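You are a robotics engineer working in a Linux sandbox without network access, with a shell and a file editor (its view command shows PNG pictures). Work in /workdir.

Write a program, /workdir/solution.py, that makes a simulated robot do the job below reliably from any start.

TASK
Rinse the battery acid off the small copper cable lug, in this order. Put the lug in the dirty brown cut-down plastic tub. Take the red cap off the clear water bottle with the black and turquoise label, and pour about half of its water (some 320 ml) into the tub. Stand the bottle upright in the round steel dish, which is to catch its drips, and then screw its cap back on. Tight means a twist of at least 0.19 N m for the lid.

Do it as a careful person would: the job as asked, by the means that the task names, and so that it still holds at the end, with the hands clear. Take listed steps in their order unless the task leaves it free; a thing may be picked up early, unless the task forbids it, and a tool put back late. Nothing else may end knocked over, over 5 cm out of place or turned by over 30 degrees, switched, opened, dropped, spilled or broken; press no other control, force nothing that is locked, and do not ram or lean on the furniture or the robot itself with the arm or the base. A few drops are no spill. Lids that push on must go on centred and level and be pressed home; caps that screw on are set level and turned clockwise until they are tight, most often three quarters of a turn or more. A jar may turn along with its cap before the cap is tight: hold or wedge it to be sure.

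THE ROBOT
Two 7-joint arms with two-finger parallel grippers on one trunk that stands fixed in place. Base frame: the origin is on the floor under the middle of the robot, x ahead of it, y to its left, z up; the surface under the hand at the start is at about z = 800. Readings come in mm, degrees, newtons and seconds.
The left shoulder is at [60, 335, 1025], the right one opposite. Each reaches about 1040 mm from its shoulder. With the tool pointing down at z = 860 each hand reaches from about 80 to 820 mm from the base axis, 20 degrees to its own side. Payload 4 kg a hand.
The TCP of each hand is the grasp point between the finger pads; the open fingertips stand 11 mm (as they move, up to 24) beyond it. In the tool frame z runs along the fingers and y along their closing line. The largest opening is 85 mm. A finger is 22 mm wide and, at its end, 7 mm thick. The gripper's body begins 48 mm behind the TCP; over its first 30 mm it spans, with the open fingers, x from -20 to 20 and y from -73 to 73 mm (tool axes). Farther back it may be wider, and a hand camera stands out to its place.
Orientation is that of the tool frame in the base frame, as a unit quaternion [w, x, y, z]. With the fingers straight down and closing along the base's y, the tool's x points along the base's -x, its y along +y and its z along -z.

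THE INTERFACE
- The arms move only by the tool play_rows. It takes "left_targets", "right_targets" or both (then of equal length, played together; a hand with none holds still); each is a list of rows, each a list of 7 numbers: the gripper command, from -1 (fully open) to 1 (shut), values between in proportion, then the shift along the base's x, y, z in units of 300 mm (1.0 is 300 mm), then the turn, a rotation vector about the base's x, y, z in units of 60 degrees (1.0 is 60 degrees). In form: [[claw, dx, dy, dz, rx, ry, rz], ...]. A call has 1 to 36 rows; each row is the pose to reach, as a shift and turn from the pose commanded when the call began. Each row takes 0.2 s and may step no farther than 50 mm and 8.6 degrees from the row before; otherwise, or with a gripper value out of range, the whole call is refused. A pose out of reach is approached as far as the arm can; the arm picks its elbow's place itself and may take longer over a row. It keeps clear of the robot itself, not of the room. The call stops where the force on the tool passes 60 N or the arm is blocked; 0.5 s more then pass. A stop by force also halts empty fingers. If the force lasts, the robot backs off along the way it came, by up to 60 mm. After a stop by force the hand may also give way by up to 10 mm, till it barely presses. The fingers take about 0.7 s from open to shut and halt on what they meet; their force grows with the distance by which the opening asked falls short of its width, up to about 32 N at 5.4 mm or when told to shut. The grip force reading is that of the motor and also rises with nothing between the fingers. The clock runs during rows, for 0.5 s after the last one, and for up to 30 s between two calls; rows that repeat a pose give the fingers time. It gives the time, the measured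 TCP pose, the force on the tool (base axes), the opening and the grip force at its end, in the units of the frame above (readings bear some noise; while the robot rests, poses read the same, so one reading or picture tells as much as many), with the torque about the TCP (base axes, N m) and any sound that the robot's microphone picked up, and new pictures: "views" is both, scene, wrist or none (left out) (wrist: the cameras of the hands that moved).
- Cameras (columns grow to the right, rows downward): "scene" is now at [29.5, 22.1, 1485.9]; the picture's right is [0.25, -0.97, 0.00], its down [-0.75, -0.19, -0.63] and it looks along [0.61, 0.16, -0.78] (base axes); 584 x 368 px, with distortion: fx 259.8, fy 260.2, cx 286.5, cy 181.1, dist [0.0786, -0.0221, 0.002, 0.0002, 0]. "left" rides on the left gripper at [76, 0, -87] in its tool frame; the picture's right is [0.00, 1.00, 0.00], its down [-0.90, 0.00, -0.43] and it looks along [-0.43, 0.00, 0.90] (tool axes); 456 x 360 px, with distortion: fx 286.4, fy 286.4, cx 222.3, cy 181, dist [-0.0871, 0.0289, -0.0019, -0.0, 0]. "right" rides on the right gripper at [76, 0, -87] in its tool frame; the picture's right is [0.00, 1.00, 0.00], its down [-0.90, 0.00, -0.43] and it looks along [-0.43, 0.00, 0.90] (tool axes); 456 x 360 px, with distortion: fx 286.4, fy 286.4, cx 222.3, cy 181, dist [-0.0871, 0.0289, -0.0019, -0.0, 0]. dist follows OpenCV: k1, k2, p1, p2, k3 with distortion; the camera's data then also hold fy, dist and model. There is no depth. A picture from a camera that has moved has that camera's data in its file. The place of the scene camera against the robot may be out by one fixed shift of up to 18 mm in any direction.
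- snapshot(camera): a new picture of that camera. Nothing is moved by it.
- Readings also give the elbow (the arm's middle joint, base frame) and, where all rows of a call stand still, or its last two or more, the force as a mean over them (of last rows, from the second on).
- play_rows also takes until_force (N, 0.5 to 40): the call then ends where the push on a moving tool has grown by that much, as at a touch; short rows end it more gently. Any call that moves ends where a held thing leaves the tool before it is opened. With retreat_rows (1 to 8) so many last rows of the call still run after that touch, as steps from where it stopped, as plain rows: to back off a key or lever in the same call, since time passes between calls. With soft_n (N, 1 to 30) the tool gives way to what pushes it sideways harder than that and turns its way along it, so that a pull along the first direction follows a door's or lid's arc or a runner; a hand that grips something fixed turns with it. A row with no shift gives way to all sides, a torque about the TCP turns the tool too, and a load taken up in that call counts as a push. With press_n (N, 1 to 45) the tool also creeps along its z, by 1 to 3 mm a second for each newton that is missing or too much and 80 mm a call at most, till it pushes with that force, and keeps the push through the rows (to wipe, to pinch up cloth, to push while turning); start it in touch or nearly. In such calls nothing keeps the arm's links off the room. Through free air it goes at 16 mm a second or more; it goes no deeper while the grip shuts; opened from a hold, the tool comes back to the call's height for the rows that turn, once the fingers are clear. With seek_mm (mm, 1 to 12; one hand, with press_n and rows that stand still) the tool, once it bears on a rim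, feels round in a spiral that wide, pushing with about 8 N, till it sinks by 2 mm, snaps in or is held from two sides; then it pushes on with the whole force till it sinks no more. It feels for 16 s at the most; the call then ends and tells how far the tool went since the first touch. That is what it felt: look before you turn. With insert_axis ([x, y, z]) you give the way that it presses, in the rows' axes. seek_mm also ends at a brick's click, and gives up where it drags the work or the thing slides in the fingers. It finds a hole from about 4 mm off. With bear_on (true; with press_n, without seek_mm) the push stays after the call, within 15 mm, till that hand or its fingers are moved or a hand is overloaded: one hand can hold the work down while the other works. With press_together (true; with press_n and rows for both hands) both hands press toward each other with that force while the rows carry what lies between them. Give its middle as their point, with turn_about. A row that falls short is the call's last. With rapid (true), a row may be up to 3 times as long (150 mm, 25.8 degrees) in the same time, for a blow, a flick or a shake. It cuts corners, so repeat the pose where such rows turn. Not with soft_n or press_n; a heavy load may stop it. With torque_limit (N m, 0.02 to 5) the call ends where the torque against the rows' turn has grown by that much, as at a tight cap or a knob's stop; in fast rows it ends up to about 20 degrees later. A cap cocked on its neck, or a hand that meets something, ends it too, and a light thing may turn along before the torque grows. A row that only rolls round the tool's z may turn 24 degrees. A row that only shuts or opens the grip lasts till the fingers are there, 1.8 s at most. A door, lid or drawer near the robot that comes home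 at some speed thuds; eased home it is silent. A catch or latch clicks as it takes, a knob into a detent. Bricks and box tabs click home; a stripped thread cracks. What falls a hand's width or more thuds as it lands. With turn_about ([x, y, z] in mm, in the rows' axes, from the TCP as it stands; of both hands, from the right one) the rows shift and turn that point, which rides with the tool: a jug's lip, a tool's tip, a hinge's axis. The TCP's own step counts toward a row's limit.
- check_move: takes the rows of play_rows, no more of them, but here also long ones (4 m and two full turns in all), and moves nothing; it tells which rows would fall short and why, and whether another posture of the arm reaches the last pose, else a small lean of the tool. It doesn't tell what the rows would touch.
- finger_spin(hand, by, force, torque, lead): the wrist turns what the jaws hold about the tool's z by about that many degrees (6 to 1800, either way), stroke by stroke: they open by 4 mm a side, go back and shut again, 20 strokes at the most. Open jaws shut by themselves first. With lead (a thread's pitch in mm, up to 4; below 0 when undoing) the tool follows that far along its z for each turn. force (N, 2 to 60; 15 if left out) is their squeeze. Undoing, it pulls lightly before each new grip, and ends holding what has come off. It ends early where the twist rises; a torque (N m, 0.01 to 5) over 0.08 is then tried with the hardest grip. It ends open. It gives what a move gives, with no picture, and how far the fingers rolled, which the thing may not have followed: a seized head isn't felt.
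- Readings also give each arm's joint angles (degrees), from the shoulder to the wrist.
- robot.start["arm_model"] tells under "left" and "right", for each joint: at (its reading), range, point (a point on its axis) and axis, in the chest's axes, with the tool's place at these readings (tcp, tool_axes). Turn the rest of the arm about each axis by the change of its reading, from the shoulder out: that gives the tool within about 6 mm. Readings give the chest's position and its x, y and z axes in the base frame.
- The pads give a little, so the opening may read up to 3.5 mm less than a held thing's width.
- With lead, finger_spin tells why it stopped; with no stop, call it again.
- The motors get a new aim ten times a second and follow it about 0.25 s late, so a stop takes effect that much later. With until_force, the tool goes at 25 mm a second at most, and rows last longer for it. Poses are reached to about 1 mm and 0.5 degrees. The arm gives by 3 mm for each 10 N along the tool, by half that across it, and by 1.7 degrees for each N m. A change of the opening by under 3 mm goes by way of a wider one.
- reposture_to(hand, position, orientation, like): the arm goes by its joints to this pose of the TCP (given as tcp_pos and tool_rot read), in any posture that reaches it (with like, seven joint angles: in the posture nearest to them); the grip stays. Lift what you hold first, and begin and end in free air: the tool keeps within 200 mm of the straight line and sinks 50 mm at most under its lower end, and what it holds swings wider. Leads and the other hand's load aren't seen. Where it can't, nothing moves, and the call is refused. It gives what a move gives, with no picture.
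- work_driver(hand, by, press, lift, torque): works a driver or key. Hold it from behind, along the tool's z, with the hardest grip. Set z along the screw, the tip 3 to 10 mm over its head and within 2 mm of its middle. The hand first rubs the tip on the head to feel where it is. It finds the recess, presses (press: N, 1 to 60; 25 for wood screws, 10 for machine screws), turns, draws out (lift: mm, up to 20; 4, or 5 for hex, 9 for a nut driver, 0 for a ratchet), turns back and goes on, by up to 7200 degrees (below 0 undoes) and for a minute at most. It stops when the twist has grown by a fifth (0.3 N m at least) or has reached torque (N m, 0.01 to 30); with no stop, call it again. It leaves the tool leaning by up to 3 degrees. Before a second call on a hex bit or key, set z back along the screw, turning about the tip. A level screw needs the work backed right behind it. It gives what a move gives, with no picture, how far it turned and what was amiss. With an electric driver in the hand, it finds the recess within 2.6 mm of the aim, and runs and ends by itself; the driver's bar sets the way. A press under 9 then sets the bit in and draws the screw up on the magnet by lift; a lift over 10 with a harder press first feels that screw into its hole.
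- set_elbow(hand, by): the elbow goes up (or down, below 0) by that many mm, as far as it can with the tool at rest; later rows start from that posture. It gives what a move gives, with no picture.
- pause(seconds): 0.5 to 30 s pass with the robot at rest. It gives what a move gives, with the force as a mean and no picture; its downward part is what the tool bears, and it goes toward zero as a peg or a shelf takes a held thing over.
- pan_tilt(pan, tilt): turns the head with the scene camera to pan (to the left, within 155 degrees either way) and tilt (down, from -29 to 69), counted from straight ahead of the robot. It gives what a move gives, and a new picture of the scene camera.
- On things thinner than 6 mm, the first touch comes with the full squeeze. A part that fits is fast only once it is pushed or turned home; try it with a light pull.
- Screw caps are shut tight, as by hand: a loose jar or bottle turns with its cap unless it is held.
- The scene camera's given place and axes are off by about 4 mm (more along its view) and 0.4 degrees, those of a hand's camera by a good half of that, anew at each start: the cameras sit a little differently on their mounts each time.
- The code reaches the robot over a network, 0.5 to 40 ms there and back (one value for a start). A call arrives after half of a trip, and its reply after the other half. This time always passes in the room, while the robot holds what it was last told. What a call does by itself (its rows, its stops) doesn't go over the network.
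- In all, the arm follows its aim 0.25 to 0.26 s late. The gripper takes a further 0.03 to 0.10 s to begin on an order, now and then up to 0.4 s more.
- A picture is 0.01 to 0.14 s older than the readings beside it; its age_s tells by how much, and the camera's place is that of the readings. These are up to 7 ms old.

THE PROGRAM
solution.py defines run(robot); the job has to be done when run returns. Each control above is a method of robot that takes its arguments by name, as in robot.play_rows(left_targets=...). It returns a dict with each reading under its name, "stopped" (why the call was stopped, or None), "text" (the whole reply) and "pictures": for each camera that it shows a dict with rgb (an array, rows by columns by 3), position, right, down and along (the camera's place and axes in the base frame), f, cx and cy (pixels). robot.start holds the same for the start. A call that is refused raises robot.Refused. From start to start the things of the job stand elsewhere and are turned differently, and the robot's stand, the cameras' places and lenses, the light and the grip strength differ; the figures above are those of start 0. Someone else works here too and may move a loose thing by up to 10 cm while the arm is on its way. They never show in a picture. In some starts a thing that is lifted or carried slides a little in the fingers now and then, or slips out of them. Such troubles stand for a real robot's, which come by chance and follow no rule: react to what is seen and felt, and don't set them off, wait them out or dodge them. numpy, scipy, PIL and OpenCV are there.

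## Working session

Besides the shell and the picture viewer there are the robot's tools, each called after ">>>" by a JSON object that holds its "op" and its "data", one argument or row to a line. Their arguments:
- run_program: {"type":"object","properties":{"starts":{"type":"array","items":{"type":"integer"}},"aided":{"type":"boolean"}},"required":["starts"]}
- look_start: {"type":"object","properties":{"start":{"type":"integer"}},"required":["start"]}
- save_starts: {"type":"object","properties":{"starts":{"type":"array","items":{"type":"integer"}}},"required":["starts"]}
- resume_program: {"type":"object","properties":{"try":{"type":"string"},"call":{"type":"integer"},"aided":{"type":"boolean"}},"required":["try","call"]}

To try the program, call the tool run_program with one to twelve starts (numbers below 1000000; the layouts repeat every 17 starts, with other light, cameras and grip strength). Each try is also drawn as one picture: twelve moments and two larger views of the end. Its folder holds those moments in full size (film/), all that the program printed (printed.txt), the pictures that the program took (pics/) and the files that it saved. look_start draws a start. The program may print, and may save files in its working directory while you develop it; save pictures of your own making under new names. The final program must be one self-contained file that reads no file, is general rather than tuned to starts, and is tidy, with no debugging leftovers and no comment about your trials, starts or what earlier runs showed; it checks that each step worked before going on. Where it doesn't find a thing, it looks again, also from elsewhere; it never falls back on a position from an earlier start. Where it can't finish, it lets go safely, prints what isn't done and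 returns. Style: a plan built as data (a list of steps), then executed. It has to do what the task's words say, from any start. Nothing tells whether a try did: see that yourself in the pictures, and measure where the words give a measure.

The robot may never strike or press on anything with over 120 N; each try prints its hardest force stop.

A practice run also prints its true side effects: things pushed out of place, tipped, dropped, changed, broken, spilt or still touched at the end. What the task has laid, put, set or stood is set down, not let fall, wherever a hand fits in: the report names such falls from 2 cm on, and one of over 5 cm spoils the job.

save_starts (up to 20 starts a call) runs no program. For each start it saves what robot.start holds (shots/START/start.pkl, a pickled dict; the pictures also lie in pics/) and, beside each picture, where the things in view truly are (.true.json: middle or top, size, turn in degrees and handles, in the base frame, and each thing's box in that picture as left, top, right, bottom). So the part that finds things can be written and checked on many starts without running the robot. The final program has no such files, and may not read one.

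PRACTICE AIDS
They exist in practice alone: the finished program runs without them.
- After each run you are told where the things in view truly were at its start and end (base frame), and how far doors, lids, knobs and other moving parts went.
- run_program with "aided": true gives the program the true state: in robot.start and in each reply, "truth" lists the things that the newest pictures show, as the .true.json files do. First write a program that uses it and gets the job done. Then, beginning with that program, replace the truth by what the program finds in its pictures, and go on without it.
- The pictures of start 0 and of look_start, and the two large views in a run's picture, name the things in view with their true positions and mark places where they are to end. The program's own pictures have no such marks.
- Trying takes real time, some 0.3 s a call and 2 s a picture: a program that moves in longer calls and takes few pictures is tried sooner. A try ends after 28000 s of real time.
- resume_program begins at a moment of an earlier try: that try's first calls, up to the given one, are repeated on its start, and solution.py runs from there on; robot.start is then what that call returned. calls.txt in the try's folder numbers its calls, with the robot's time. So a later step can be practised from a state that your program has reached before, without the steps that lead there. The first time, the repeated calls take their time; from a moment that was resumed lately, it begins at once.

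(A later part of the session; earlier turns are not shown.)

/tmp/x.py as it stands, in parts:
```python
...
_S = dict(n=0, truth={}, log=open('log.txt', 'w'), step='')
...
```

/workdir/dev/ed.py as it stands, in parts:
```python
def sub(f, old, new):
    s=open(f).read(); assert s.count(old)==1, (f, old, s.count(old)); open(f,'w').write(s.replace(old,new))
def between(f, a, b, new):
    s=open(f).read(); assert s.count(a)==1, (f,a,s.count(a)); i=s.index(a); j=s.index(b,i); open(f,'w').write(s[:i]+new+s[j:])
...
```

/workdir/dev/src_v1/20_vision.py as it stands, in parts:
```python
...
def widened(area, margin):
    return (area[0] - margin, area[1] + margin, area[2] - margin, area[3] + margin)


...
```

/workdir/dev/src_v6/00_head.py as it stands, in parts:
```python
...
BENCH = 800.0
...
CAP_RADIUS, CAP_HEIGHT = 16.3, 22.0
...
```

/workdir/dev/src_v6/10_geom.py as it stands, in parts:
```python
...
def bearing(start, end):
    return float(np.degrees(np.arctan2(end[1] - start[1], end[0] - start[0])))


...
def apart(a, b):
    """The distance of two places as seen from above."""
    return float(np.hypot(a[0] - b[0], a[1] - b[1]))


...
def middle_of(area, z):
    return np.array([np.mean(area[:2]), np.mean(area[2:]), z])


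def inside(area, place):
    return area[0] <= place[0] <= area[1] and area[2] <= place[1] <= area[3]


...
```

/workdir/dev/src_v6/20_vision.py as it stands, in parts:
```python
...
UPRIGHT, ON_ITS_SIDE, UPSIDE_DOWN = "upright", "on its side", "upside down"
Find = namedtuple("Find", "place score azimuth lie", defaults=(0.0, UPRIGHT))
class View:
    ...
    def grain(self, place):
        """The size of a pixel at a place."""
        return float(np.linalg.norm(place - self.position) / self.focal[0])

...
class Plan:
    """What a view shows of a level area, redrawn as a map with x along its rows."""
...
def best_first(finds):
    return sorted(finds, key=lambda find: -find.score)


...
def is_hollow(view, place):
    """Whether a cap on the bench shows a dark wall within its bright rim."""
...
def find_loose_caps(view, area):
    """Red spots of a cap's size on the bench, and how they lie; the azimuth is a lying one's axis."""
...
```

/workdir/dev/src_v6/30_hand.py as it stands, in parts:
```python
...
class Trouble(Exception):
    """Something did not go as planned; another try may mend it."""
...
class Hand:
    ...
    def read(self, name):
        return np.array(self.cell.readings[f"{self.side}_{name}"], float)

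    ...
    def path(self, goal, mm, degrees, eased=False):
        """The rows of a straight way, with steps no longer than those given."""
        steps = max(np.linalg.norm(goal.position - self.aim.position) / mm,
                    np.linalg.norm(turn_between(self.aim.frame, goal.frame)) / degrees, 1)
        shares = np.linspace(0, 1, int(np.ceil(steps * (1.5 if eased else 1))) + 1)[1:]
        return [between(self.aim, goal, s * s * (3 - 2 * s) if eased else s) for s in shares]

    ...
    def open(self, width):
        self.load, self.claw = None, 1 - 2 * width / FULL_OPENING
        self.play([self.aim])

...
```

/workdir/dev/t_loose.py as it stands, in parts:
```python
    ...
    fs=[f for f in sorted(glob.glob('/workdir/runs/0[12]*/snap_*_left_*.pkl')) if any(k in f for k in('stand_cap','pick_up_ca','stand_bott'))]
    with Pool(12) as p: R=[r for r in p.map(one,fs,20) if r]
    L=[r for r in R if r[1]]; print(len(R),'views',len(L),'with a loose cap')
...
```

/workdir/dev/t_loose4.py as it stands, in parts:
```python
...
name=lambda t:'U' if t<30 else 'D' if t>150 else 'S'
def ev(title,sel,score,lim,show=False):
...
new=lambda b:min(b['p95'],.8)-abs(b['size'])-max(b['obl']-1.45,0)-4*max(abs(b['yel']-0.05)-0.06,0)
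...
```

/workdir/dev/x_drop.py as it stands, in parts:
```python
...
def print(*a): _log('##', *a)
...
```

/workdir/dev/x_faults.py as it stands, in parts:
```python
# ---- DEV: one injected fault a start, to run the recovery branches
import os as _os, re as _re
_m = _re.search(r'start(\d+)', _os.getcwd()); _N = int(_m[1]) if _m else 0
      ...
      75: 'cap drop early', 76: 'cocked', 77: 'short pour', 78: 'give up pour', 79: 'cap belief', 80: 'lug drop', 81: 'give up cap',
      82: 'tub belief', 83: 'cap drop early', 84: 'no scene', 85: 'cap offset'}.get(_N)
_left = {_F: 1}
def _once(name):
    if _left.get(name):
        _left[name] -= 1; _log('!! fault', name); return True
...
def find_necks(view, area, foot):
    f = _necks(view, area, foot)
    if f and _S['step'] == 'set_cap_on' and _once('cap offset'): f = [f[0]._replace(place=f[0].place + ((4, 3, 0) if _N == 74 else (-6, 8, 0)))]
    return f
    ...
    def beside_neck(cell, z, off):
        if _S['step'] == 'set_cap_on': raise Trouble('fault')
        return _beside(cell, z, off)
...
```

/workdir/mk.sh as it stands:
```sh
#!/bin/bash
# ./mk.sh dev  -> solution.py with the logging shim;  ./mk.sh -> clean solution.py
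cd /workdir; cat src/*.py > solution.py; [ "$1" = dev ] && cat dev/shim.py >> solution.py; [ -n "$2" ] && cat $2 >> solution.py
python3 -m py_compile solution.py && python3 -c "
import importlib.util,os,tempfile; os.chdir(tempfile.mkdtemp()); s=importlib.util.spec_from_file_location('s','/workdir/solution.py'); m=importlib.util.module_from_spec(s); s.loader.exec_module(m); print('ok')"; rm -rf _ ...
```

```bash
cd /workdir && cat > /tmp/t5.py <<'EOF'
import sys; sys.path.insert(0,'dev')
from t_loose4 import *
from PIL import Image, ImageDraw
miss,false,unl=ev('x',lambda b:b['level']==.2 and b['kind']=='raw' and 600<b['area']<4000,new,.35)
for r in miss: print(r['f'][14:],r['lid'],r['tilt'],round(r['z']),[(round(new(b),2),round(b['size'],2),round(b['obl'],2),round(b['yel'],2)) for b in r['blobs'] if b['level']==.2 and b['kind']=='raw' and b['err'] is not None and b['err']<30])
W=10; im=Image.new('RGB',(W*98,((len(unl)+W-1)//W)*98))
for k,(r,b,s) in enumerate(unl):
    c=Image.fromarray(b['crop']).resize((96,96),Image.BICUBIC); ImageDraw.Draw(c).text((2,2),f"{s:.2f} {r['f'].split('/')[3][1:3]}-{r['f'].split('/')[3].split('start')[1]}",fill=(255,255,0)); im.paste(c,((k%W)*98,(k//W)*98))
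im.save('view/unl.png')
for r in R:
    if r['loose'] and r['z']<1100:
        h=[b for b in r['blobs'] if b['level']==.2 and b['kind']=='raw' and new(b)>.35 and b['err']<25]
        if h and (h[0]['obl']>1.24)!=(name(r['tilt'])=='S'): print('lie',r['f'][14:],r['tilt'],round(h[0]['obl'],2),round(h[0]['slope'],2))
EOF
python3 /tmp/t5.py
```

```text
x missed 9 of 799 false 0 unlisted 50 wrong lying 9 / 437
016_start15/snap_055_left_pick_up_ca.pkl [754. 468. 811.] 180 1324 []
016_start15/snap_061_left_pick_up_ca.pkl [754. 468. 811.] 180 1323 []
016_start15/snap_065_left_pick_up_ca.pkl [754. 468. 811.] 180 1325 []
016_start15/snap_071_left_pick_up_ca.pkl [754. 468. 811.] 180 1325 []
022_start62/snap_021_left_stand_cap_.pkl [700. 356. 811.] 0 1345 []
023_start47/snap_022_left_stand_bott.pkl [510. 481. 811.] 0 1345 [(np.float64(-0.43), np.float64(-1.09), np.float64(1.59), np.float32(0.02))]
023_start47/snap_024_left_stand_bott.pkl [510. 481. 811.] 0 1344 [(np.float64(-0.58), np.float64(-1.22), np.float64(1.62), np.float32(0.02))]
023_start47/snap_026_left_stand_bott.pkl [510. 481. 811.] 0 1345 [(np.float64(-0.55), np.float64(-1.07), np.float64(1.73), np.float32(0.03))]
023_start47/snap_027_left_stand_bott.pkl [510. 481. 811.] 0 1345 [(np.float64(-0.51), np.float64(-1.05), np.float64(1.71), np.float32(0.03))]
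lie 016_start13/snap_024_left_pick_up_ca.pkl 103 1.2 0.15
lie 018_start30/snap_035_left_pick_up_ca.pkl 0 1.31 0.07
lie 018_start30/snap_037_left_pick_up_ca.pkl 0 1.37 0.07
lie 019_start16/snap_025_left_pick_up_ca.pkl 90 1.16 0.1
lie 019_start16/snap_027_left_pick_up_ca.pkl 90 1.2 0.1
lie 019_start16/snap_029_left_pick_up_ca.pkl 90 1.18 0.1
lie 019_start16/snap_031_left_pick_up_ca.pkl 90 1.15 0.1
lie 019_start16/snap_033_left_pick_up_ca.pkl 90 1.16 0.1
lie 019_start16/snap_035_left_pick_up_ca.pkl 90 1.2 0.1
```

View /workdir/view/unl.png

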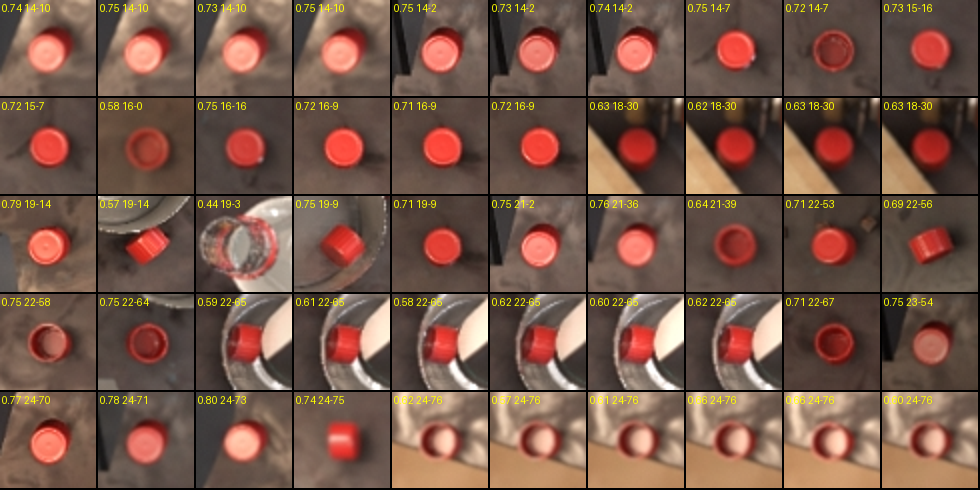

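```bash
cd /workdir && cat > /tmp/t6.py <<'EOF'
import sys; sys.path.insert(0,'dev')
from t_loose4 import *
for lim in (.4,.45,.5): ev(str(lim),lambda b:b['level']==.2 and b['kind']=='raw' and 600<b['area']<4000,new,lim)
S=[(round(new(b),2),round(b['p95'],2),round(b['size'],2),round(b['obl'],2),round(b['slope'],2),round(float(b['yel']),2),r['f'][14:40],round(r['z'])) for r in R for b in r['blobs'] if r['loose'] and b['level']==.2 and b['kind']=='raw' and b['err']<25 and .3<new(b)<.55]
for s in sorted(S): print(*s)
import numpy as np
sz=np.array([(b['size'],r['z']) for r in R for b in r['blobs'] if r['loose'] and b['level']==.2 and b['kind']=='raw' and b['err']<25])
print(np.percentile(sz[sz[:,1]<1100,0],[1,10,50,90,99]),np.percentile(sz[sz[:,1]>1100,0],[1,10,50,90,99]))
for lv in (.27,.2):
  for lie in 'USD':
    o=np.array([b['obl'] for r in R for b in r['blobs'] if r['loose'] and r['z']<1100 and name(r['tilt'])==lie and b['level']==lv and b['kind']=='raw' and b['err']<25 and new(b)>.4])
    print(lv,lie,len(o),np.percentile(o,[0,2,10,50,90,98,100]).round(2))
EOF
python3 /tmp/t6.py
```

```text
0.4 missed 11 of 799 false 0 unlisted 50 wrong lying 9 / 437
0.45 missed 15 of 799 false 0 unlisted 49 wrong lying 9 / 437
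0.5 missed 19 of 799 false 0 unlisted 49 wrong lying 9 / 437
0.36 0.46 -0.1 1.13 0.14 0.02 024_start76/snap_066_left_ 1345
0.36 0.48 -0.12 1.13 0.14 0.02 024_start76/snap_130_left_ 1345
0.42 0.55 -0.13 1.17 0.14 0.02 024_start76/snap_050_left_ 1343
0.43 0.52 -0.09 1.11 0.14 0.02 024_start76/snap_082_left_ 1343
0.43 0.52 -0.09 1.13 0.14 0.02 024_start76/snap_114_left_ 1345
0.44 0.52 -0.08 1.1 0.13 0.02 024_start76/snap_098_left_ 1344
0.47 0.48 -0.02 1.08 0.1 0.02 024_start76/snap_087_left_ 1344
0.49 0.5 0.01 1.08 0.1 0.02 024_start76/snap_103_left_ 1344
0.49 0.51 0.02 1.03 0.1 0.02 024_start76/snap_119_left_ 1344
0.5 0.51 0.01 1.04 0.1 0.02 024_start76/snap_039_left_ 1343
0.5 0.52 0.02 1.08 0.11 0.02 024_start76/snap_055_left_ 1345
0.53 0.54 0.01 1.08 0.11 0.02 024_start76/snap_071_left_ 1345
0.53 0.91 -0.27 1.26 0.23 0.04 015_start13/snap_024_left_ 1324
0.53 1.28 0.27 1.37 0.07 0.09 018_start30/snap_037_left_ 1016
0.55 1.28 0.25 1.31 0.07 0.09 018_start30/snap_035_left_ 1015
[-0.18807845 -0.08541475  0.01932181  0.08768831  0.13985621] [-0.60932603 -0.0844217   0.046591    0.11183174  0.14855562]
0.27 U 301 [1.01 1.01 1.02 1.03 1.04 1.05 1.19]
0.27 S 64 [1.14 1.15 1.23 1.4  1.42 1.42 1.43]
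0.27 D 72 [1.   1.   1.   1.01 1.02 1.02 1.03]
0.2 U 301 [1.01 1.01 1.02 1.03 1.04 1.05 1.37]
0.2 S 64 [1.15 1.16 1.23 1.4  1.41 1.42 1.42]
0.2 D 72 [1.   1.   1.   1.01 1.02 1.02 1.02]
```

```bash
cd /workdir && cat > /tmp/e.py <<'EOF'
exec(open('dev/ed.py').read())
between(V,'def find_loose_caps','def find_necks','''def find_loose_caps(view, area):
    """Red spots of a cap's size on the bench, and how they lie; the azimuth is a lying one's axis."""
    z = BENCH + 14
    plan = Plan(view, widened(area, 50), z, min(0.6 * view.grain(middle_of(area, z)), 1.5))
    if not plan.shown.any():
        return []
    red = ndimage.gaussian_filter(plan.red + np.minimum(plan.yellow, 0), 1.0)
    red, yellow = (plan.shown * (layer - np.median(layer[plan.shown])) for layer in (red, plan.yellow))
    blobs, _ = ndimage.label(ndimage.binary_fill_holes(red > 0.2))
    sizes = np.bincount(blobs.ravel()) * plan.step ** 2
    found = []
    for number in np.flatnonzero((sizes > 600) & (sizes < 4000)):
        blob = blobs == number
        place = plan.points[blob].mean(0)
        slope = apart(place, view.position) / (view.position[2] - z)
        expected = np.pi * CAP_RADIUS ** 2 + 2 * CAP_RADIUS * CAP_HEIGHT * slope + 60 + 130 * view.grain(place)
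        spreads, directions = np.linalg.eigh(np.cov(plan.points[blob][:, :2].T))
        oblong = np.sqrt(spreads[1] / spreads[0])
        off_hue = max(abs(np.median(yellow[blob]) - 0.05) - 0.06, 0)
        score = (min(np.percentile(red[blob], 95), 0.8) - abs(np.log(sizes[number] / expected))
                 - max(oblong - 1.45 - 0.3 * slope, 0) - 4 * off_hue)
        if score > 0.45 and inside(area, place):
            lie = ON_ITS_SIDE if oblong > 1.24 else UPSIDE_DOWN if is_hollow(view, place) else UPRIGHT
            found.append(Find(place, score, bearing((0, 0), directions[:, 0]), lie))
    return best_first(found)


''')
EOF
python3 /tmp/e.py; cat dev/ed.py; grep -n "def find_necks" -B3 -A2 src/20_vision.py; sed -i 's/Pool(12)/Pool(2)/' dev/t_loose.py; time python3 dev/t_loose.py 14 | cut -c1-150 | grep -v ' None$'
```

```text
def sub(f, old, new):
    s=open(f).read(); assert s.count(old)==1, (f, old, s.count(old)); open(f,'w').write(s.replace(old,new))
def between(f, a, b, new):
    s=open(f).read(); assert s.count(a)==1, (f,a,s.count(a)); i=s.index(a); j=s.index(b,i); open(f,'w').write(s[:i]+new+s[j:])
H,V,A,S,P,D=('src/00_head.py','src/20_vision.py','src/30_hand.py','src/40_steps.py','src/50_plan.py','dev/shim.py')
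262-    return best_first(found)
263-
264-
265:def find_necks(view, area, foot):
266-    """Open bottles from above, by the thin red ring that stays on the neck."""
267-    plan = Plan(view, widened(area, 25), foot + RING_HEIGHT + 1, 0.5)
2456 views 799 with a loose cap
missed 15
   016_start15/snap_055_left_pick_up_ca.pkl [754. 468. 811.] 180 1324
   016_start15/snap_061_left_pick_up_ca.pkl [754. 468. 811.] 180 1323
   016_start15/snap_065_left_pick_up_ca.pkl [754. 468. 811.] 180 1325
   016_start15/snap_071_left_pick_up_ca.pkl [754. 468. 811.] 180 1325
   022_start62/snap_021_left_stand_cap_.pkl [700. 356. 811.] 0 1345
   023_start47/snap_022_left_stand_bott.pkl [510. 481. 811.] 0 1345
   023_start47/snap_024_left_stand_bott.pkl [510. 481. 811.] 0 1344
   023_start47/snap_026_left_stand_bott.pkl [510. 481. 811.] 0 1345
   023_start47/snap_027_left_stand_bott.pkl [510. 481. 811.] 0 1345
   024_start76/snap_050_left_stand_cap_.pkl [306. 630. 811.] 180 1343
   024_start76/snap_066_left_stand_cap_.pkl [306. 630. 811.] 180 1345
   024_start76/snap_082_left_stand_cap_.pkl [306. 630. 811.] 180 1343
   024_start76/snap_098_left_stand_cap_.pkl [306. 630. 811.] 180 1344
   024_start76/snap_114_left_stand_cap_.pkl [306. 630. 811.] 180 1345
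false 49
wrong lie close 9 of 437
   016_start13/snap_024_left_pick_up_ca.pkl 103 upright
   018_start30/snap_035_left_pick_up_ca.pkl 0 on its side
   018_start30/snap_037_left_pick_up_ca.pkl 0 on its side
   019_start16/snap_025_left_pick_up_ca.pkl 90 upright
   019_start16/snap_027_left_pick_up_ca.pkl 90 upright
   019_start16/snap_029_left_pick_up_ca.pkl 90 upright
   019_start16/snap_031_left_pick_up_ca.pkl 90 upright
   019_start16/snap_033_left_pick_up_ca.pkl 90 upright
   019_start16/snap_035_left_pick_up_ca.pkl 90 upright
scores [0.47 0.55 0.65 0.75]
real	2m30.365s
user	4m16.627s
sys	0m34.320s
```

```bash
cd /workdir && ./mk.sh dev dev/x_faults.py
```

```text
fault: None
ok
```

>>> {"op": "run_program", "data": {
  "starts": [76,78,80,81,82,83,85],
  "aided": true
}}

```text
start 76: the program ran to its end; ended at 497 s after 295 calls; force stops 0; side effects: none; picture: runs/025_start76/film.png
truly, at the start (base frame, mm): cable lug middle [536.0, -330.0, 805.0], turned -74.0 degrees; cut-down tub middle [484.0, -203.0, 837.0], turned -90.0 degrees; deionised water bottle middle [478.0, 137.0, 921.0], turned -6.0 degrees; dish top [645.0, 92.0, 815.0], turned -168.0 degrees; lid middle [478.0, 137.0, 1035.0], turned -6.0 degrees; steel parts dish middle [645.0, 92.0, 822.0], turned -168.0 degrees
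truly, at the end (base frame, mm): cut-down tub middle [484.0, -200.0, 837.0], turned -88.0 degrees; deionised water bottle middle [635.0, 99.0, 936.0], turned -22.0 degrees; dish top [646.0, 93.0, 815.0], turned -168.0 degrees; lid middle [633.0, 100.0, 1050.0], turned -127.0 degrees; scrap of emery cloth middle [662.0, -365.0, 806.0], its own corners [[646.0, -322.0, 805.0], [642.0, -407.0, 807.0], [679.0, -408.0, 806.0], [682.0, -324.0, 807.0]], 94% lying open; starter armature middle [741.0, -260.0, 834.0], turned -131.0 degrees; shift fork middle [767.0, -239.0, 868.0], turned to -0.0 degrees (shut 0.0, open 22.0); carbon brush middle [690.0, -422.0, 811.0], turned 10.0 degrees; centre plate middle [757.0, -241.0, 839.0], turned to 0.0 degrees (shut 0.0, open 360.0); solenoid plunger middle [721.0, -355.0, 813.0], turned -80.0 degrees; taped carton middle [705.0, -137.0, 818.0], turned -89.0 degrees; carbon brush middle [678.0, -458.0, 811.0], turned -80.0 degrees; drive pinion middle [777.0, -218.0, 834.0], slid to -0.0 (shut 0.0, open 15.0); steel parts dish middle [645.0, 93.0, 822.0], turned -168.0 degrees; rubber ring middle [772.0, -333.0, 806.0], turned -90.0 degrees; keeper sleeve middle [708.0, -498.0, 813.0], turned -90.0 degrees
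truly, parts that move: shift fork turns from 0 (shut) to 22 (open) degrees: -0 at the start, -0 to -0 on the way, -0 at the end; centre plate turns from 0 (shut) to 360 (open) degrees: 0 at the start, 0 to 0 on the way, 0 at the end; drive pinion slides from 0 (shut) to 15 (open) mm: -0 at the start, -0 to -0 on the way, -0 at the end; spray trigger turns from 0 (shut) to 16 (open) degrees: -0 at the start, -0 to -0 on the way, -0 at the end; tester switch turns from -18 (shut) to 18 (open) degrees: -17.9 at the start, -17.9 to -17.9 on the way, -17.9 at the end; growler switch turns from -18 (shut) to 18 (open) degrees: -17.9 at the start, -17.9 to -17.9 on the way, -17.9 at the end
fault: cocked
Tried to set the cap down, but the cap slipped out of the fingers.
About 311 ml are in the tub.
Tried to screw the cap tight, but the cap slipped out of the fingers.
The cap took 265 degrees and a twist of 0.51 N m.
The job is done.

start 78: the program ran to its end; ended at 217 s after 135 calls; force stops 0; side effects: none; picture: runs/025_start78/film.png
truly, at the start (base frame, mm): cable lug middle [462.0, -367.0, 805.0], turned -41.0 degrees; cut-down tub middle [533.0, 68.0, 837.0], turned -101.0 degrees; deionised water bottle middle [427.0, 232.0, 921.0], turned 32.0 degrees; dish top [721.0, 177.0, 814.0], turned -50.0 degrees; lid middle [427.0, 232.0, 1035.0], turned 32.0 degrees
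truly, at the end (base frame, mm): cable lug middle [529.0, 60.0, 809.0], turned 41.0 degrees; cut-down tub middle [534.0, 67.0, 837.0], turned -101.0 degrees; deionised water bottle middle [427.0, 233.0, 921.0], turned 32.0 degrees; dish top [721.0, 177.0, 814.0], turned -50.0 degrees; scrap of emery cloth middle [762.0, -315.0, 806.0], its own corners [[746.0, -272.0, 805.0], [742.0, -357.0, 807.0], [779.0, -358.0, 806.0], [782.0, -274.0, 807.0]], 94% lying open; lid middle [509.0, 401.0, 811.0], turned -94.0 degrees
truly, parts that move: tester switch turns from -18 (shut) to 18 (open) degrees: -17.9 at the start, -17.9 to -17.9 on the way, -17.9 at the end; drive pinion slides from 0 (shut) to 15 (open) mm: -0 at the start, -0 to -0 on the way, -0 at the end
fault: give up pour
Tried to pour half of the water into the tub, but fault.
Tried to pour half of the water into the tub, but fault.
Tried to pour half of the water into the tub, but fault.
Tried to pour half of the water into the tub, but fault.
Tried to pour half of the water into the tub, but fault.
Not done: pour half of the water into the tub; stand the bottle in the dish; take hold of the bottle; set the cap on the neck; screw the cap tight; take the hands away.

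start 80: the program ran to its end; ended at 299 s after 189 calls; force stops 0; side effects: none; picture: runs/025_start80/film.png
truly, at the start (base frame, mm): cable lug middle [485.0, -149.0, 805.0], turned -148.0 degrees; cut-down tub middle [417.0, 70.0, 837.0], turned -131.0 degrees; deionised water bottle middle [515.0, 210.0, 921.0], turned 0.0 degrees; dish top [675.0, 279.0, 814.0], turned 95.0 degrees; lid middle [515.0, 210.0, 1035.0], turned 0.0 degrees; taped carton middle [705.0, -87.0, 818.0], turned -89.0 degrees; tester switch middle [668.0, 382.0, 824.0], turned to -17.9 degrees (shut -18.0, open 18.0)
truly, at the end (base frame, mm): cut-down tub middle [422.0, 67.0, 837.0], turned -133.0 degrees; deionised water bottle middle [672.0, 280.0, 935.0], turned -11.0 degrees; dish top [675.0, 279.0, 814.0], turned 95.0 degrees; lid middle [672.0, 280.0, 1049.0], turned -65.0 degrees; scrap of emery cloth middle [662.0, -315.0, 806.0], its own corners [[646.0, -272.0, 805.0], [642.0, -357.0, 807.0], [679.0, -358.0, 806.0], [682.0, -274.0, 807.0]], 94% lying open; starter armature middle [741.0, -210.0, 834.0], turned -131.0 degrees; carbon brush middle [690.0, -372.0, 811.0], turned 10.0 degrees; carbon brush middle [678.0, -408.0, 811.0], turned -80.0 degrees; solenoid plunger middle [721.0, -305.0, 813.0], turned -80.0 degrees; shift fork middle [767.0, -189.0, 868.0], turned to -0.0 degrees (shut 0.0, open 22.0); centre plate middle [757.0, -191.0, 839.0], turned to 0.0 degrees (shut 0.0, open 360.0); keeper sleeve middle [708.0, -448.0, 813.0], turned -90.0 degrees; tester switch middle [668.0, 382.0, 824.0], turned to -17.9 degrees (shut -18.0, open 18.0); steel parts dish middle [675.0, 279.0, 821.0], turned 95.0 degrees; taped carton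 middle [705.0, -87.0, 818.0], turned -89.0 degrees; drive pinion middle [777.0, -168.0, 834.0], slid to -0.0 (shut 0.0, open 15.0)
truly, parts that move: tester switch turns from -18 (shut) to 18 (open) degrees: -17.9 at the start, -17.9 to -17.9 on the way, -17.9 at the end; shift fork turns from 0 (shut) to 22 (open) degrees: -0 at the start, -0 to -0 on the way, -0 at the end; centre plate turns from 0 (shut) to 360 (open) degrees: 0 at the start, 0 to 0 on the way, 0 at the end; drive pinion slides from 0 (shut) to 15 (open) mm: -0 at the start, -0 to -0 on the way, -0 at the end; growler switch turns from -18 (shut) to 18 (open) degrees: -17.9 at the start, -17.9 to -17.9 on the way, -17.9 at the end
fault: lug drop
Tried to put the lug in the tub, but the lug slipped out of the fingers.
About 338 ml are in the tub.
The cap took 266 degrees and a twist of 0.58 N m.
The job is done.

start 81: the program ran to its end; ended at 293 s after 172 calls; force stops 0; side effects: none; picture: runs/025_start81/film.png
truly, at the start (base frame, mm): cable lug middle [502.0, 39.0, 805.0], turned 71.0 degrees; cut-down tub middle [577.0, -142.0, 837.0], turned 170.0 degrees; deionised water bottle middle [479.0, 337.0, 921.0], turned -68.0 degrees; dish top [652.0, 255.0, 814.0], turned 19.0 degrees; lid middle [479.0, 337.0, 1035.0], turned -68.0 degrees
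truly, at the end (base frame, mm): cut-down tub middle [580.0, -147.0, 837.0], turned 170.0 degrees; deionised water bottle middle [653.0, 255.0, 935.0], turned -71.0 degrees; dish top [652.0, 255.0, 814.0], turned 19.0 degrees; lid middle [653.0, 255.0, 1049.0], turned -147.0 degrees; scrap of emery cloth middle [712.0, -365.0, 806.0], its own corners [[696.0, -322.0, 805.0], [692.0, -407.0, 807.0], [729.0, -408.0, 806.0], [732.0, -324.0, 807.0]], 94% lying open; starter armature middle [791.0, -260.0, 834.0], turned -131.0 degrees; steel parts dish middle [652.0, 255.0, 821.0], turned 19.0 degrees; shift fork middle [817.0, -238.0, 868.0], turned to -0.0 degrees (shut 0.0, open 22.0); tester switch middle [718.0, 332.0, 824.0], turned to -17.9 degrees (shut -18.0, open 18.0); carbon brush middle [728.0, -458.0, 811.0], turned -80.0 degrees; solenoid plunger middle [772.0, -355.0, 813.0], turned -80.0 degrees; taped carton middle [755.0, -137.0, 818.0], turned -89.0 degrees; centre plate middle [807.0, -241.0, 839.0], turned to 0.0 degrees (shut 0.0, open 360.0)
truly, parts that move: shift fork turns from 0 (shut) to 22 (open) degrees: -0 at the start, -0 to -0 on the way, -0 at the end; centre plate turns from 0 (shut) to 360 (open) degrees: 0 at the start, 0 to 0 on the way, 0 at the end; drive pinion slides from 0 (shut) to 15 (open) mm: -0 at the start, -0 to -0 on the way, -0 at the end; tester switch turns from -18 (shut) to 18 (open) degrees: -17.9 at the start, -17.9 to -17.9 on the way, -17.9 at the end; growler switch turns from -18 (shut) to 18 (open) degrees: -17.9 at the start, -17.9 to -17.9 on the way, -17.9 at the end; vice jaw slides from 0 (shut) to 80 (open) mm: 0 at the start, 0 to 0 on the way, 0 at the end
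fault: give up cap
About 322 ml are in the tub.
The cap took 264 degrees and a twist of 0.57 N m.
The job is done.

start 82: the program ran to its end; ended at 291 s after 178 calls; force stops 0; side effects: none; picture: runs/025_start82/film.png
truly, at the start (base frame, mm): cable lug middle [389.0, 57.0, 805.0], turned 42.0 degrees; cut-down tub middle [496.0, -33.0, 837.0], turned 21.0 degrees; deionised water bottle middle [372.0, 371.0, 921.0], turned -60.0 degrees; dish top [604.0, 228.0, 814.0], turned 111.0 degrees; lid middle [372.0, 371.0, 1035.0], turned -60.0 degrees; taped carton middle [705.0, -87.0, 818.0], turned -89.0 degrees; steel parts dish middle [604.0, 228.0, 821.0], turned 111.0 degrees
truly, at the end (base frame, mm): cut-down tub middle [496.0, -32.0, 837.0], turned 21.0 degrees; deionised water bottle middle [602.0, 229.0, 935.0], turned -71.0 degrees; dish top [604.0, 228.0, 814.0], turned 111.0 degrees; lid middle [602.0, 229.0, 1049.0], turned -148.0 degrees; scrap of emery cloth middle [662.0, -315.0, 806.0], its own corners [[646.0, -272.0, 805.0], [642.0, -357.0, 807.0], [679.0, -358.0, 806.0], [682.0, -274.0, 807.0]], 94% lying open; starter armature middle [741.0, -210.0, 834.0], turned -131.0 degrees; carbon brush middle [678.0, -408.0, 811.0], turned -80.0 degrees; solenoid plunger middle [721.0, -305.0, 813.0], turned -80.0 degrees; shift fork middle [767.0, -189.0, 868.0], turned to -0.0 degrees (shut 0.0, open 22.0); centre plate middle [757.0, -191.0, 839.0], turned to 0.0 degrees (shut 0.0, open 360.0); keeper sleeve middle [708.0, -448.0, 813.0], turned -90.0 degrees; taped carton middle [705.0, -87.0, 818.0], turned -89.0 degrees; steel parts dish middle [604.0, 228.0, 821.0], turned 111.0 degrees; rubber ring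 middle [772.0, -283.0, 806.0], turned -90.0 degrees; drive pinion middle [777.0, -168.0, 834.0], slid to -0.0 (shut 0.0, open 15.0); brush holder middle [758.0, -390.0, 810.0], turned -70.0 degrees
truly, parts that move: shift fork turns from 0 (shut) to 22 (open) degrees: -0 at the start, -0 to -0 on the way, -0 at the end; centre plate turns from 0 (shut) to 360 (open) degrees: 0 at the start, 0 to 0 on the way, 0 at the end; drive pinion slides from 0 (shut) to 15 (open) mm: -0 at the start, -0 to -0 on the way, -0 at the end; tester switch turns from -18 (shut) to 18 (open) degrees: -17.9 at the start, -17.9 to -17.9 on the way, -17.9 at the end; growler switch turns from -18 (shut) to 18 (open) degrees: -17.9 at the start, -17.9 to -17.9 on the way, -17.9 at the end
fault: tub belief
About 318 ml are in the tub.
The cap took 265 degrees and a twist of 0.80 N m.
The job is done.

start 83: the program ran to its end; ended at 276 s after 168 calls; force stops 0; side effects: none; picture: runs/025_start83/film.png
truly, at the start (base frame, mm): cable lug middle [593.0, -66.0, 805.0], turned -124.0 degrees; cut-down tub middle [490.0, 47.0, 837.0], turned 150.0 degrees; deionised water bottle middle [459.0, 225.0, 921.0], turned -105.0 degrees; dish top [708.0, 212.0, 814.0], turned -40.0 degrees; lid middle [459.0, 225.0, 1035.0], turned -105.0 degrees
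truly, at the end (base frame, mm): cut-down tub middle [490.0, 47.0, 837.0], turned 150.0 degrees; deionised water bottle middle [705.0, 216.0, 935.0], turned -123.0 degrees; dish top [708.0, 212.0, 814.0], turned -40.0 degrees; lid middle [705.0, 216.0, 1049.0], turned -153.0 degrees; steel parts dish middle [708.0, 212.0, 821.0], turned -40.0 degrees; scrap of emery cloth middle [762.0, -315.0, 806.0], its own corners [[746.0, -272.0, 805.0], [742.0, -357.0, 807.0], [779.0, -358.0, 806.0], [782.0, -274.0, 807.0]], 94% lying open
truly, parts that move: shift fork turns from 0 (shut) to 22 (open) degrees: -0 at the start, -0 to -0 on the way, -0 at the end; centre plate turns from 0 (shut) to 360 (open) degrees: 0 at the start, 0 to 0 on the way, 0 at the end; drive pinion slides from 0 (shut) to 15 (open) mm: -0 at the start, -0 to -0 on the way, -0 at the end; tester switch turns from -18 (shut) to 18 (open) degrees: -17.9 at the start, -17.9 to -17.9 on the way, -17.9 at the end; growler switch turns from -18 (shut) to 18 (open) degrees: -17.9 at the start, -17.9 to -17.9 on the way, -17.9 at the end
fault: cap drop early
Tried to set the cap down, but the cap slipped out of the fingers.
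About 316 ml are in the tub.
The cap took 264 degrees and a twist of 0.60 N m.
The job is done.

start 85: the program ran to its end; ended at 284 s after 168 calls; force stops 0; side effects: none; picture: runs/025_start85/film.png
truly, at the start (base frame, mm): cable lug middle [548.0, -312.0, 805.0], turned -95.0 degrees; cut-down tub middle [557.0, -84.0, 837.0], turned 81.0 degrees; deionised water bottle middle [430.0, 364.0, 921.0], turned -12.0 degrees; dish top [709.0, 176.0, 814.0], turned -118.0 degrees; lid middle [430.0, 364.0, 1035.0], turned -12.0 degrees
truly, at the end (base frame, mm): cut-down tub middle [556.0, -83.0, 837.0], turned 81.0 degrees; deionised water bottle middle [711.0, 176.0, 935.0], turned -23.0 degrees; dish top [709.0, 176.0, 814.0], turned -118.0 degrees; lid middle [711.0, 176.0, 1049.0], turned -102.0 degrees; scrap of emery cloth middle [712.0, -415.0, 806.0], its own corners [[696.0, -372.0, 805.0], [692.0, -457.0, 807.0], [729.0, -458.0, 806.0], [732.0, -374.0, 807.0]], 94% lying open; starter armature middle [791.0, -310.0, 834.0], turned -131.0 degrees; tester switch middle [718.0, 282.0, 824.0], turned to -17.9 degrees (shut -18.0, open 18.0); taped carton middle [755.0, -187.0, 818.0], turned -89.0 degrees; steel parts dish middle [709.0, 176.0, 821.0], turned -118.0 degrees; shift fork middle [817.0, -289.0, 868.0], turned to -0.0 degrees (shut 0.0, open 22.0); centre plate middle [807.0, -291.0, 839.0], turned to 0.0 degrees (shut 0.0, open 360.0)
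truly, parts that move: shift fork turns from 0 (shut) to 22 (open) degrees: -0 at the start, -0 to -0 on the way, -0 at the end; centre plate turns from 0 (shut) to 360 (open) degrees: 0 at the start, 0 to 0 on the way, 0 at the end; drive pinion slides from 0 (shut) to 15 (open) mm: -0 at the start, -0 to -0 on the way, -0 at the end; tester switch turns from -18 (shut) to 18 (open) degrees: -17.9 at the start, -17.9 to -17.9 on the way, -17.9 at the end; vice jaw slides from 0 (shut) to 80 (open) mm: 0 at the start, 0 to 0 on the way, 0 at the end; growler switch turns from -18 (shut) to 18 (open) degrees: -17.9 at the start, -17.9 to -17.9 on the way, -17.9 at the end
fault: cap offset
About 324 ml are in the tub.
The cap took 265 degrees and a twist of 0.48 N m.
The job is done.
```

```bash
cd /workdir && grep -H '!! fault' runs/025*/log.txt; grep -H '!! fault' runs/024*/log.txt; python3 dev/brief.py 025; diff -q src/20_vision.py dev/src_v6/20_vision.py
```

```text
runs/025_start76/log.txt:!! fault cocked
runs/025_start80/log.txt:!! fault lug drop
runs/025_start82/log.txt:!! fault tub belief
runs/025_start83/log.txt:!! fault cap drop early
runs/024_start68/log.txt:!! fault lug belief
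runs/024_start69/log.txt:!! fault lug drop
runs/024_start70/log.txt:!! fault bottle belief
runs/024_start71/log.txt:!! fault dish belief
runs/024_start73/log.txt:!! fault bottle out
runs/024_start75/log.txt:!! fault cap drop early
runs/024_start76/log.txt:!! fault cocked
runs/024_start77/log.txt:!! fault short pour
runs/024_start79/log.txt:!! fault cap belief
025_start76 captilt 90 slide 1.6: Tried to set the cap down, but the cap slipped out of the fingers. | 311 ml | Tried to screw the cap tight, but the cap slipped out of the fingers. | 265° 0.51 N m.
025_start78 captilt 0 slide 1.0: Tried to pour half of the water into the tub, but fault. | Tried to pour half of the water into the tub, but fault. | Tried to pour half of the water into the tub, but fault. | Tried to pour half of the water into the tub, but fault. | Tried to pour half of the water into the tub, but fault. | Not done: pour half of the water into the tub; stand the bottle in the dish; take hold of the bottle; set the cap on the neck; screw the cap tight; take the hands away.
025_start80 captilt 0 slide 0: Tried to put the lug in the tub, but the lug slipped out of the fingers. | <40s put the lug in the: lug [ 485 -149]->[380 -92]> | <67s put the lug in the: tub [417  70]->[422  67]> | 338 ml | 266° 0.58 N m.
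025_start81 captilt 0 slide 0: <48s put the lug in the: tub [ 577 -142]->[ 580 -147]> | 322 ml | 264° 0.57 N m.
025_start82 captilt 0 slide 0.3: 318 ml | 265° 0.80 N m.
025_start83 captilt 3 slide 0.5: Tried to set the cap down, but the cap slipped out of the fingers. | 316 ml | 264° 0.60 N m.
025_start85 captilt 0 slide 0.5: 324 ml | 265° 0.48 N m.
Files src/20_vision.py and dev/src_v6/20_vision.py differ
```

View /workdir/runs/025_start78/film.png

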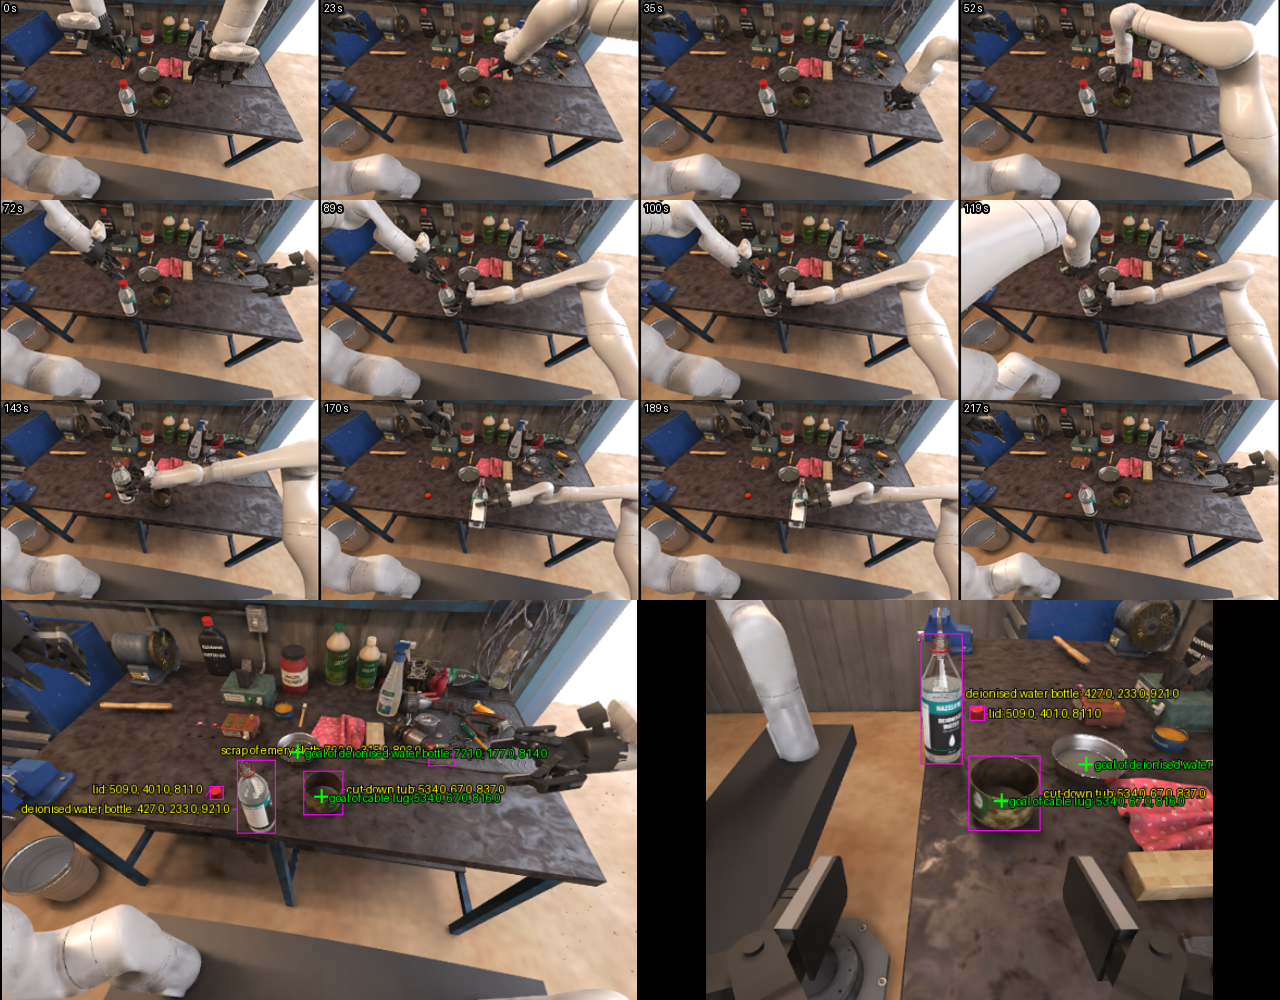

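```bash
cd /workdir
python3 - <<'EOF'
exec(open('dev/ed.py').read())
F='dev/x_faults.py'
sub(F,"import os as _os, re as _re","import os as _os, re as _re, sys as _sys")
sub(F,"if f and _S['step'] == 'set_cap_on' and _once('cap offset')","if f and _sys._getframe(1).f_code.co_name == 'set_cap_on_neck' and _once('cap offset')")
sub(F,"if _S['step'] == 'set_cap_on': raise Trouble('fault')","if _sys._getframe(1).f_code.co_name == 'set_cap_on_neck': raise Trouble('fault')")
sub(F,"85: 'cap offset'}","85: 'cap offset', 86: 'cap offset'}")
sub(F,"((4, 3, 0) if _N == 74 else (-6, 8, 0))","{74: (4, 3, 0), 85: (-6, 8, 0), 86: (2, -2, 0)}[_N]")
EOF
./mk.sh dev dev/x_faults.py
```

```text
fault: None
ok
```

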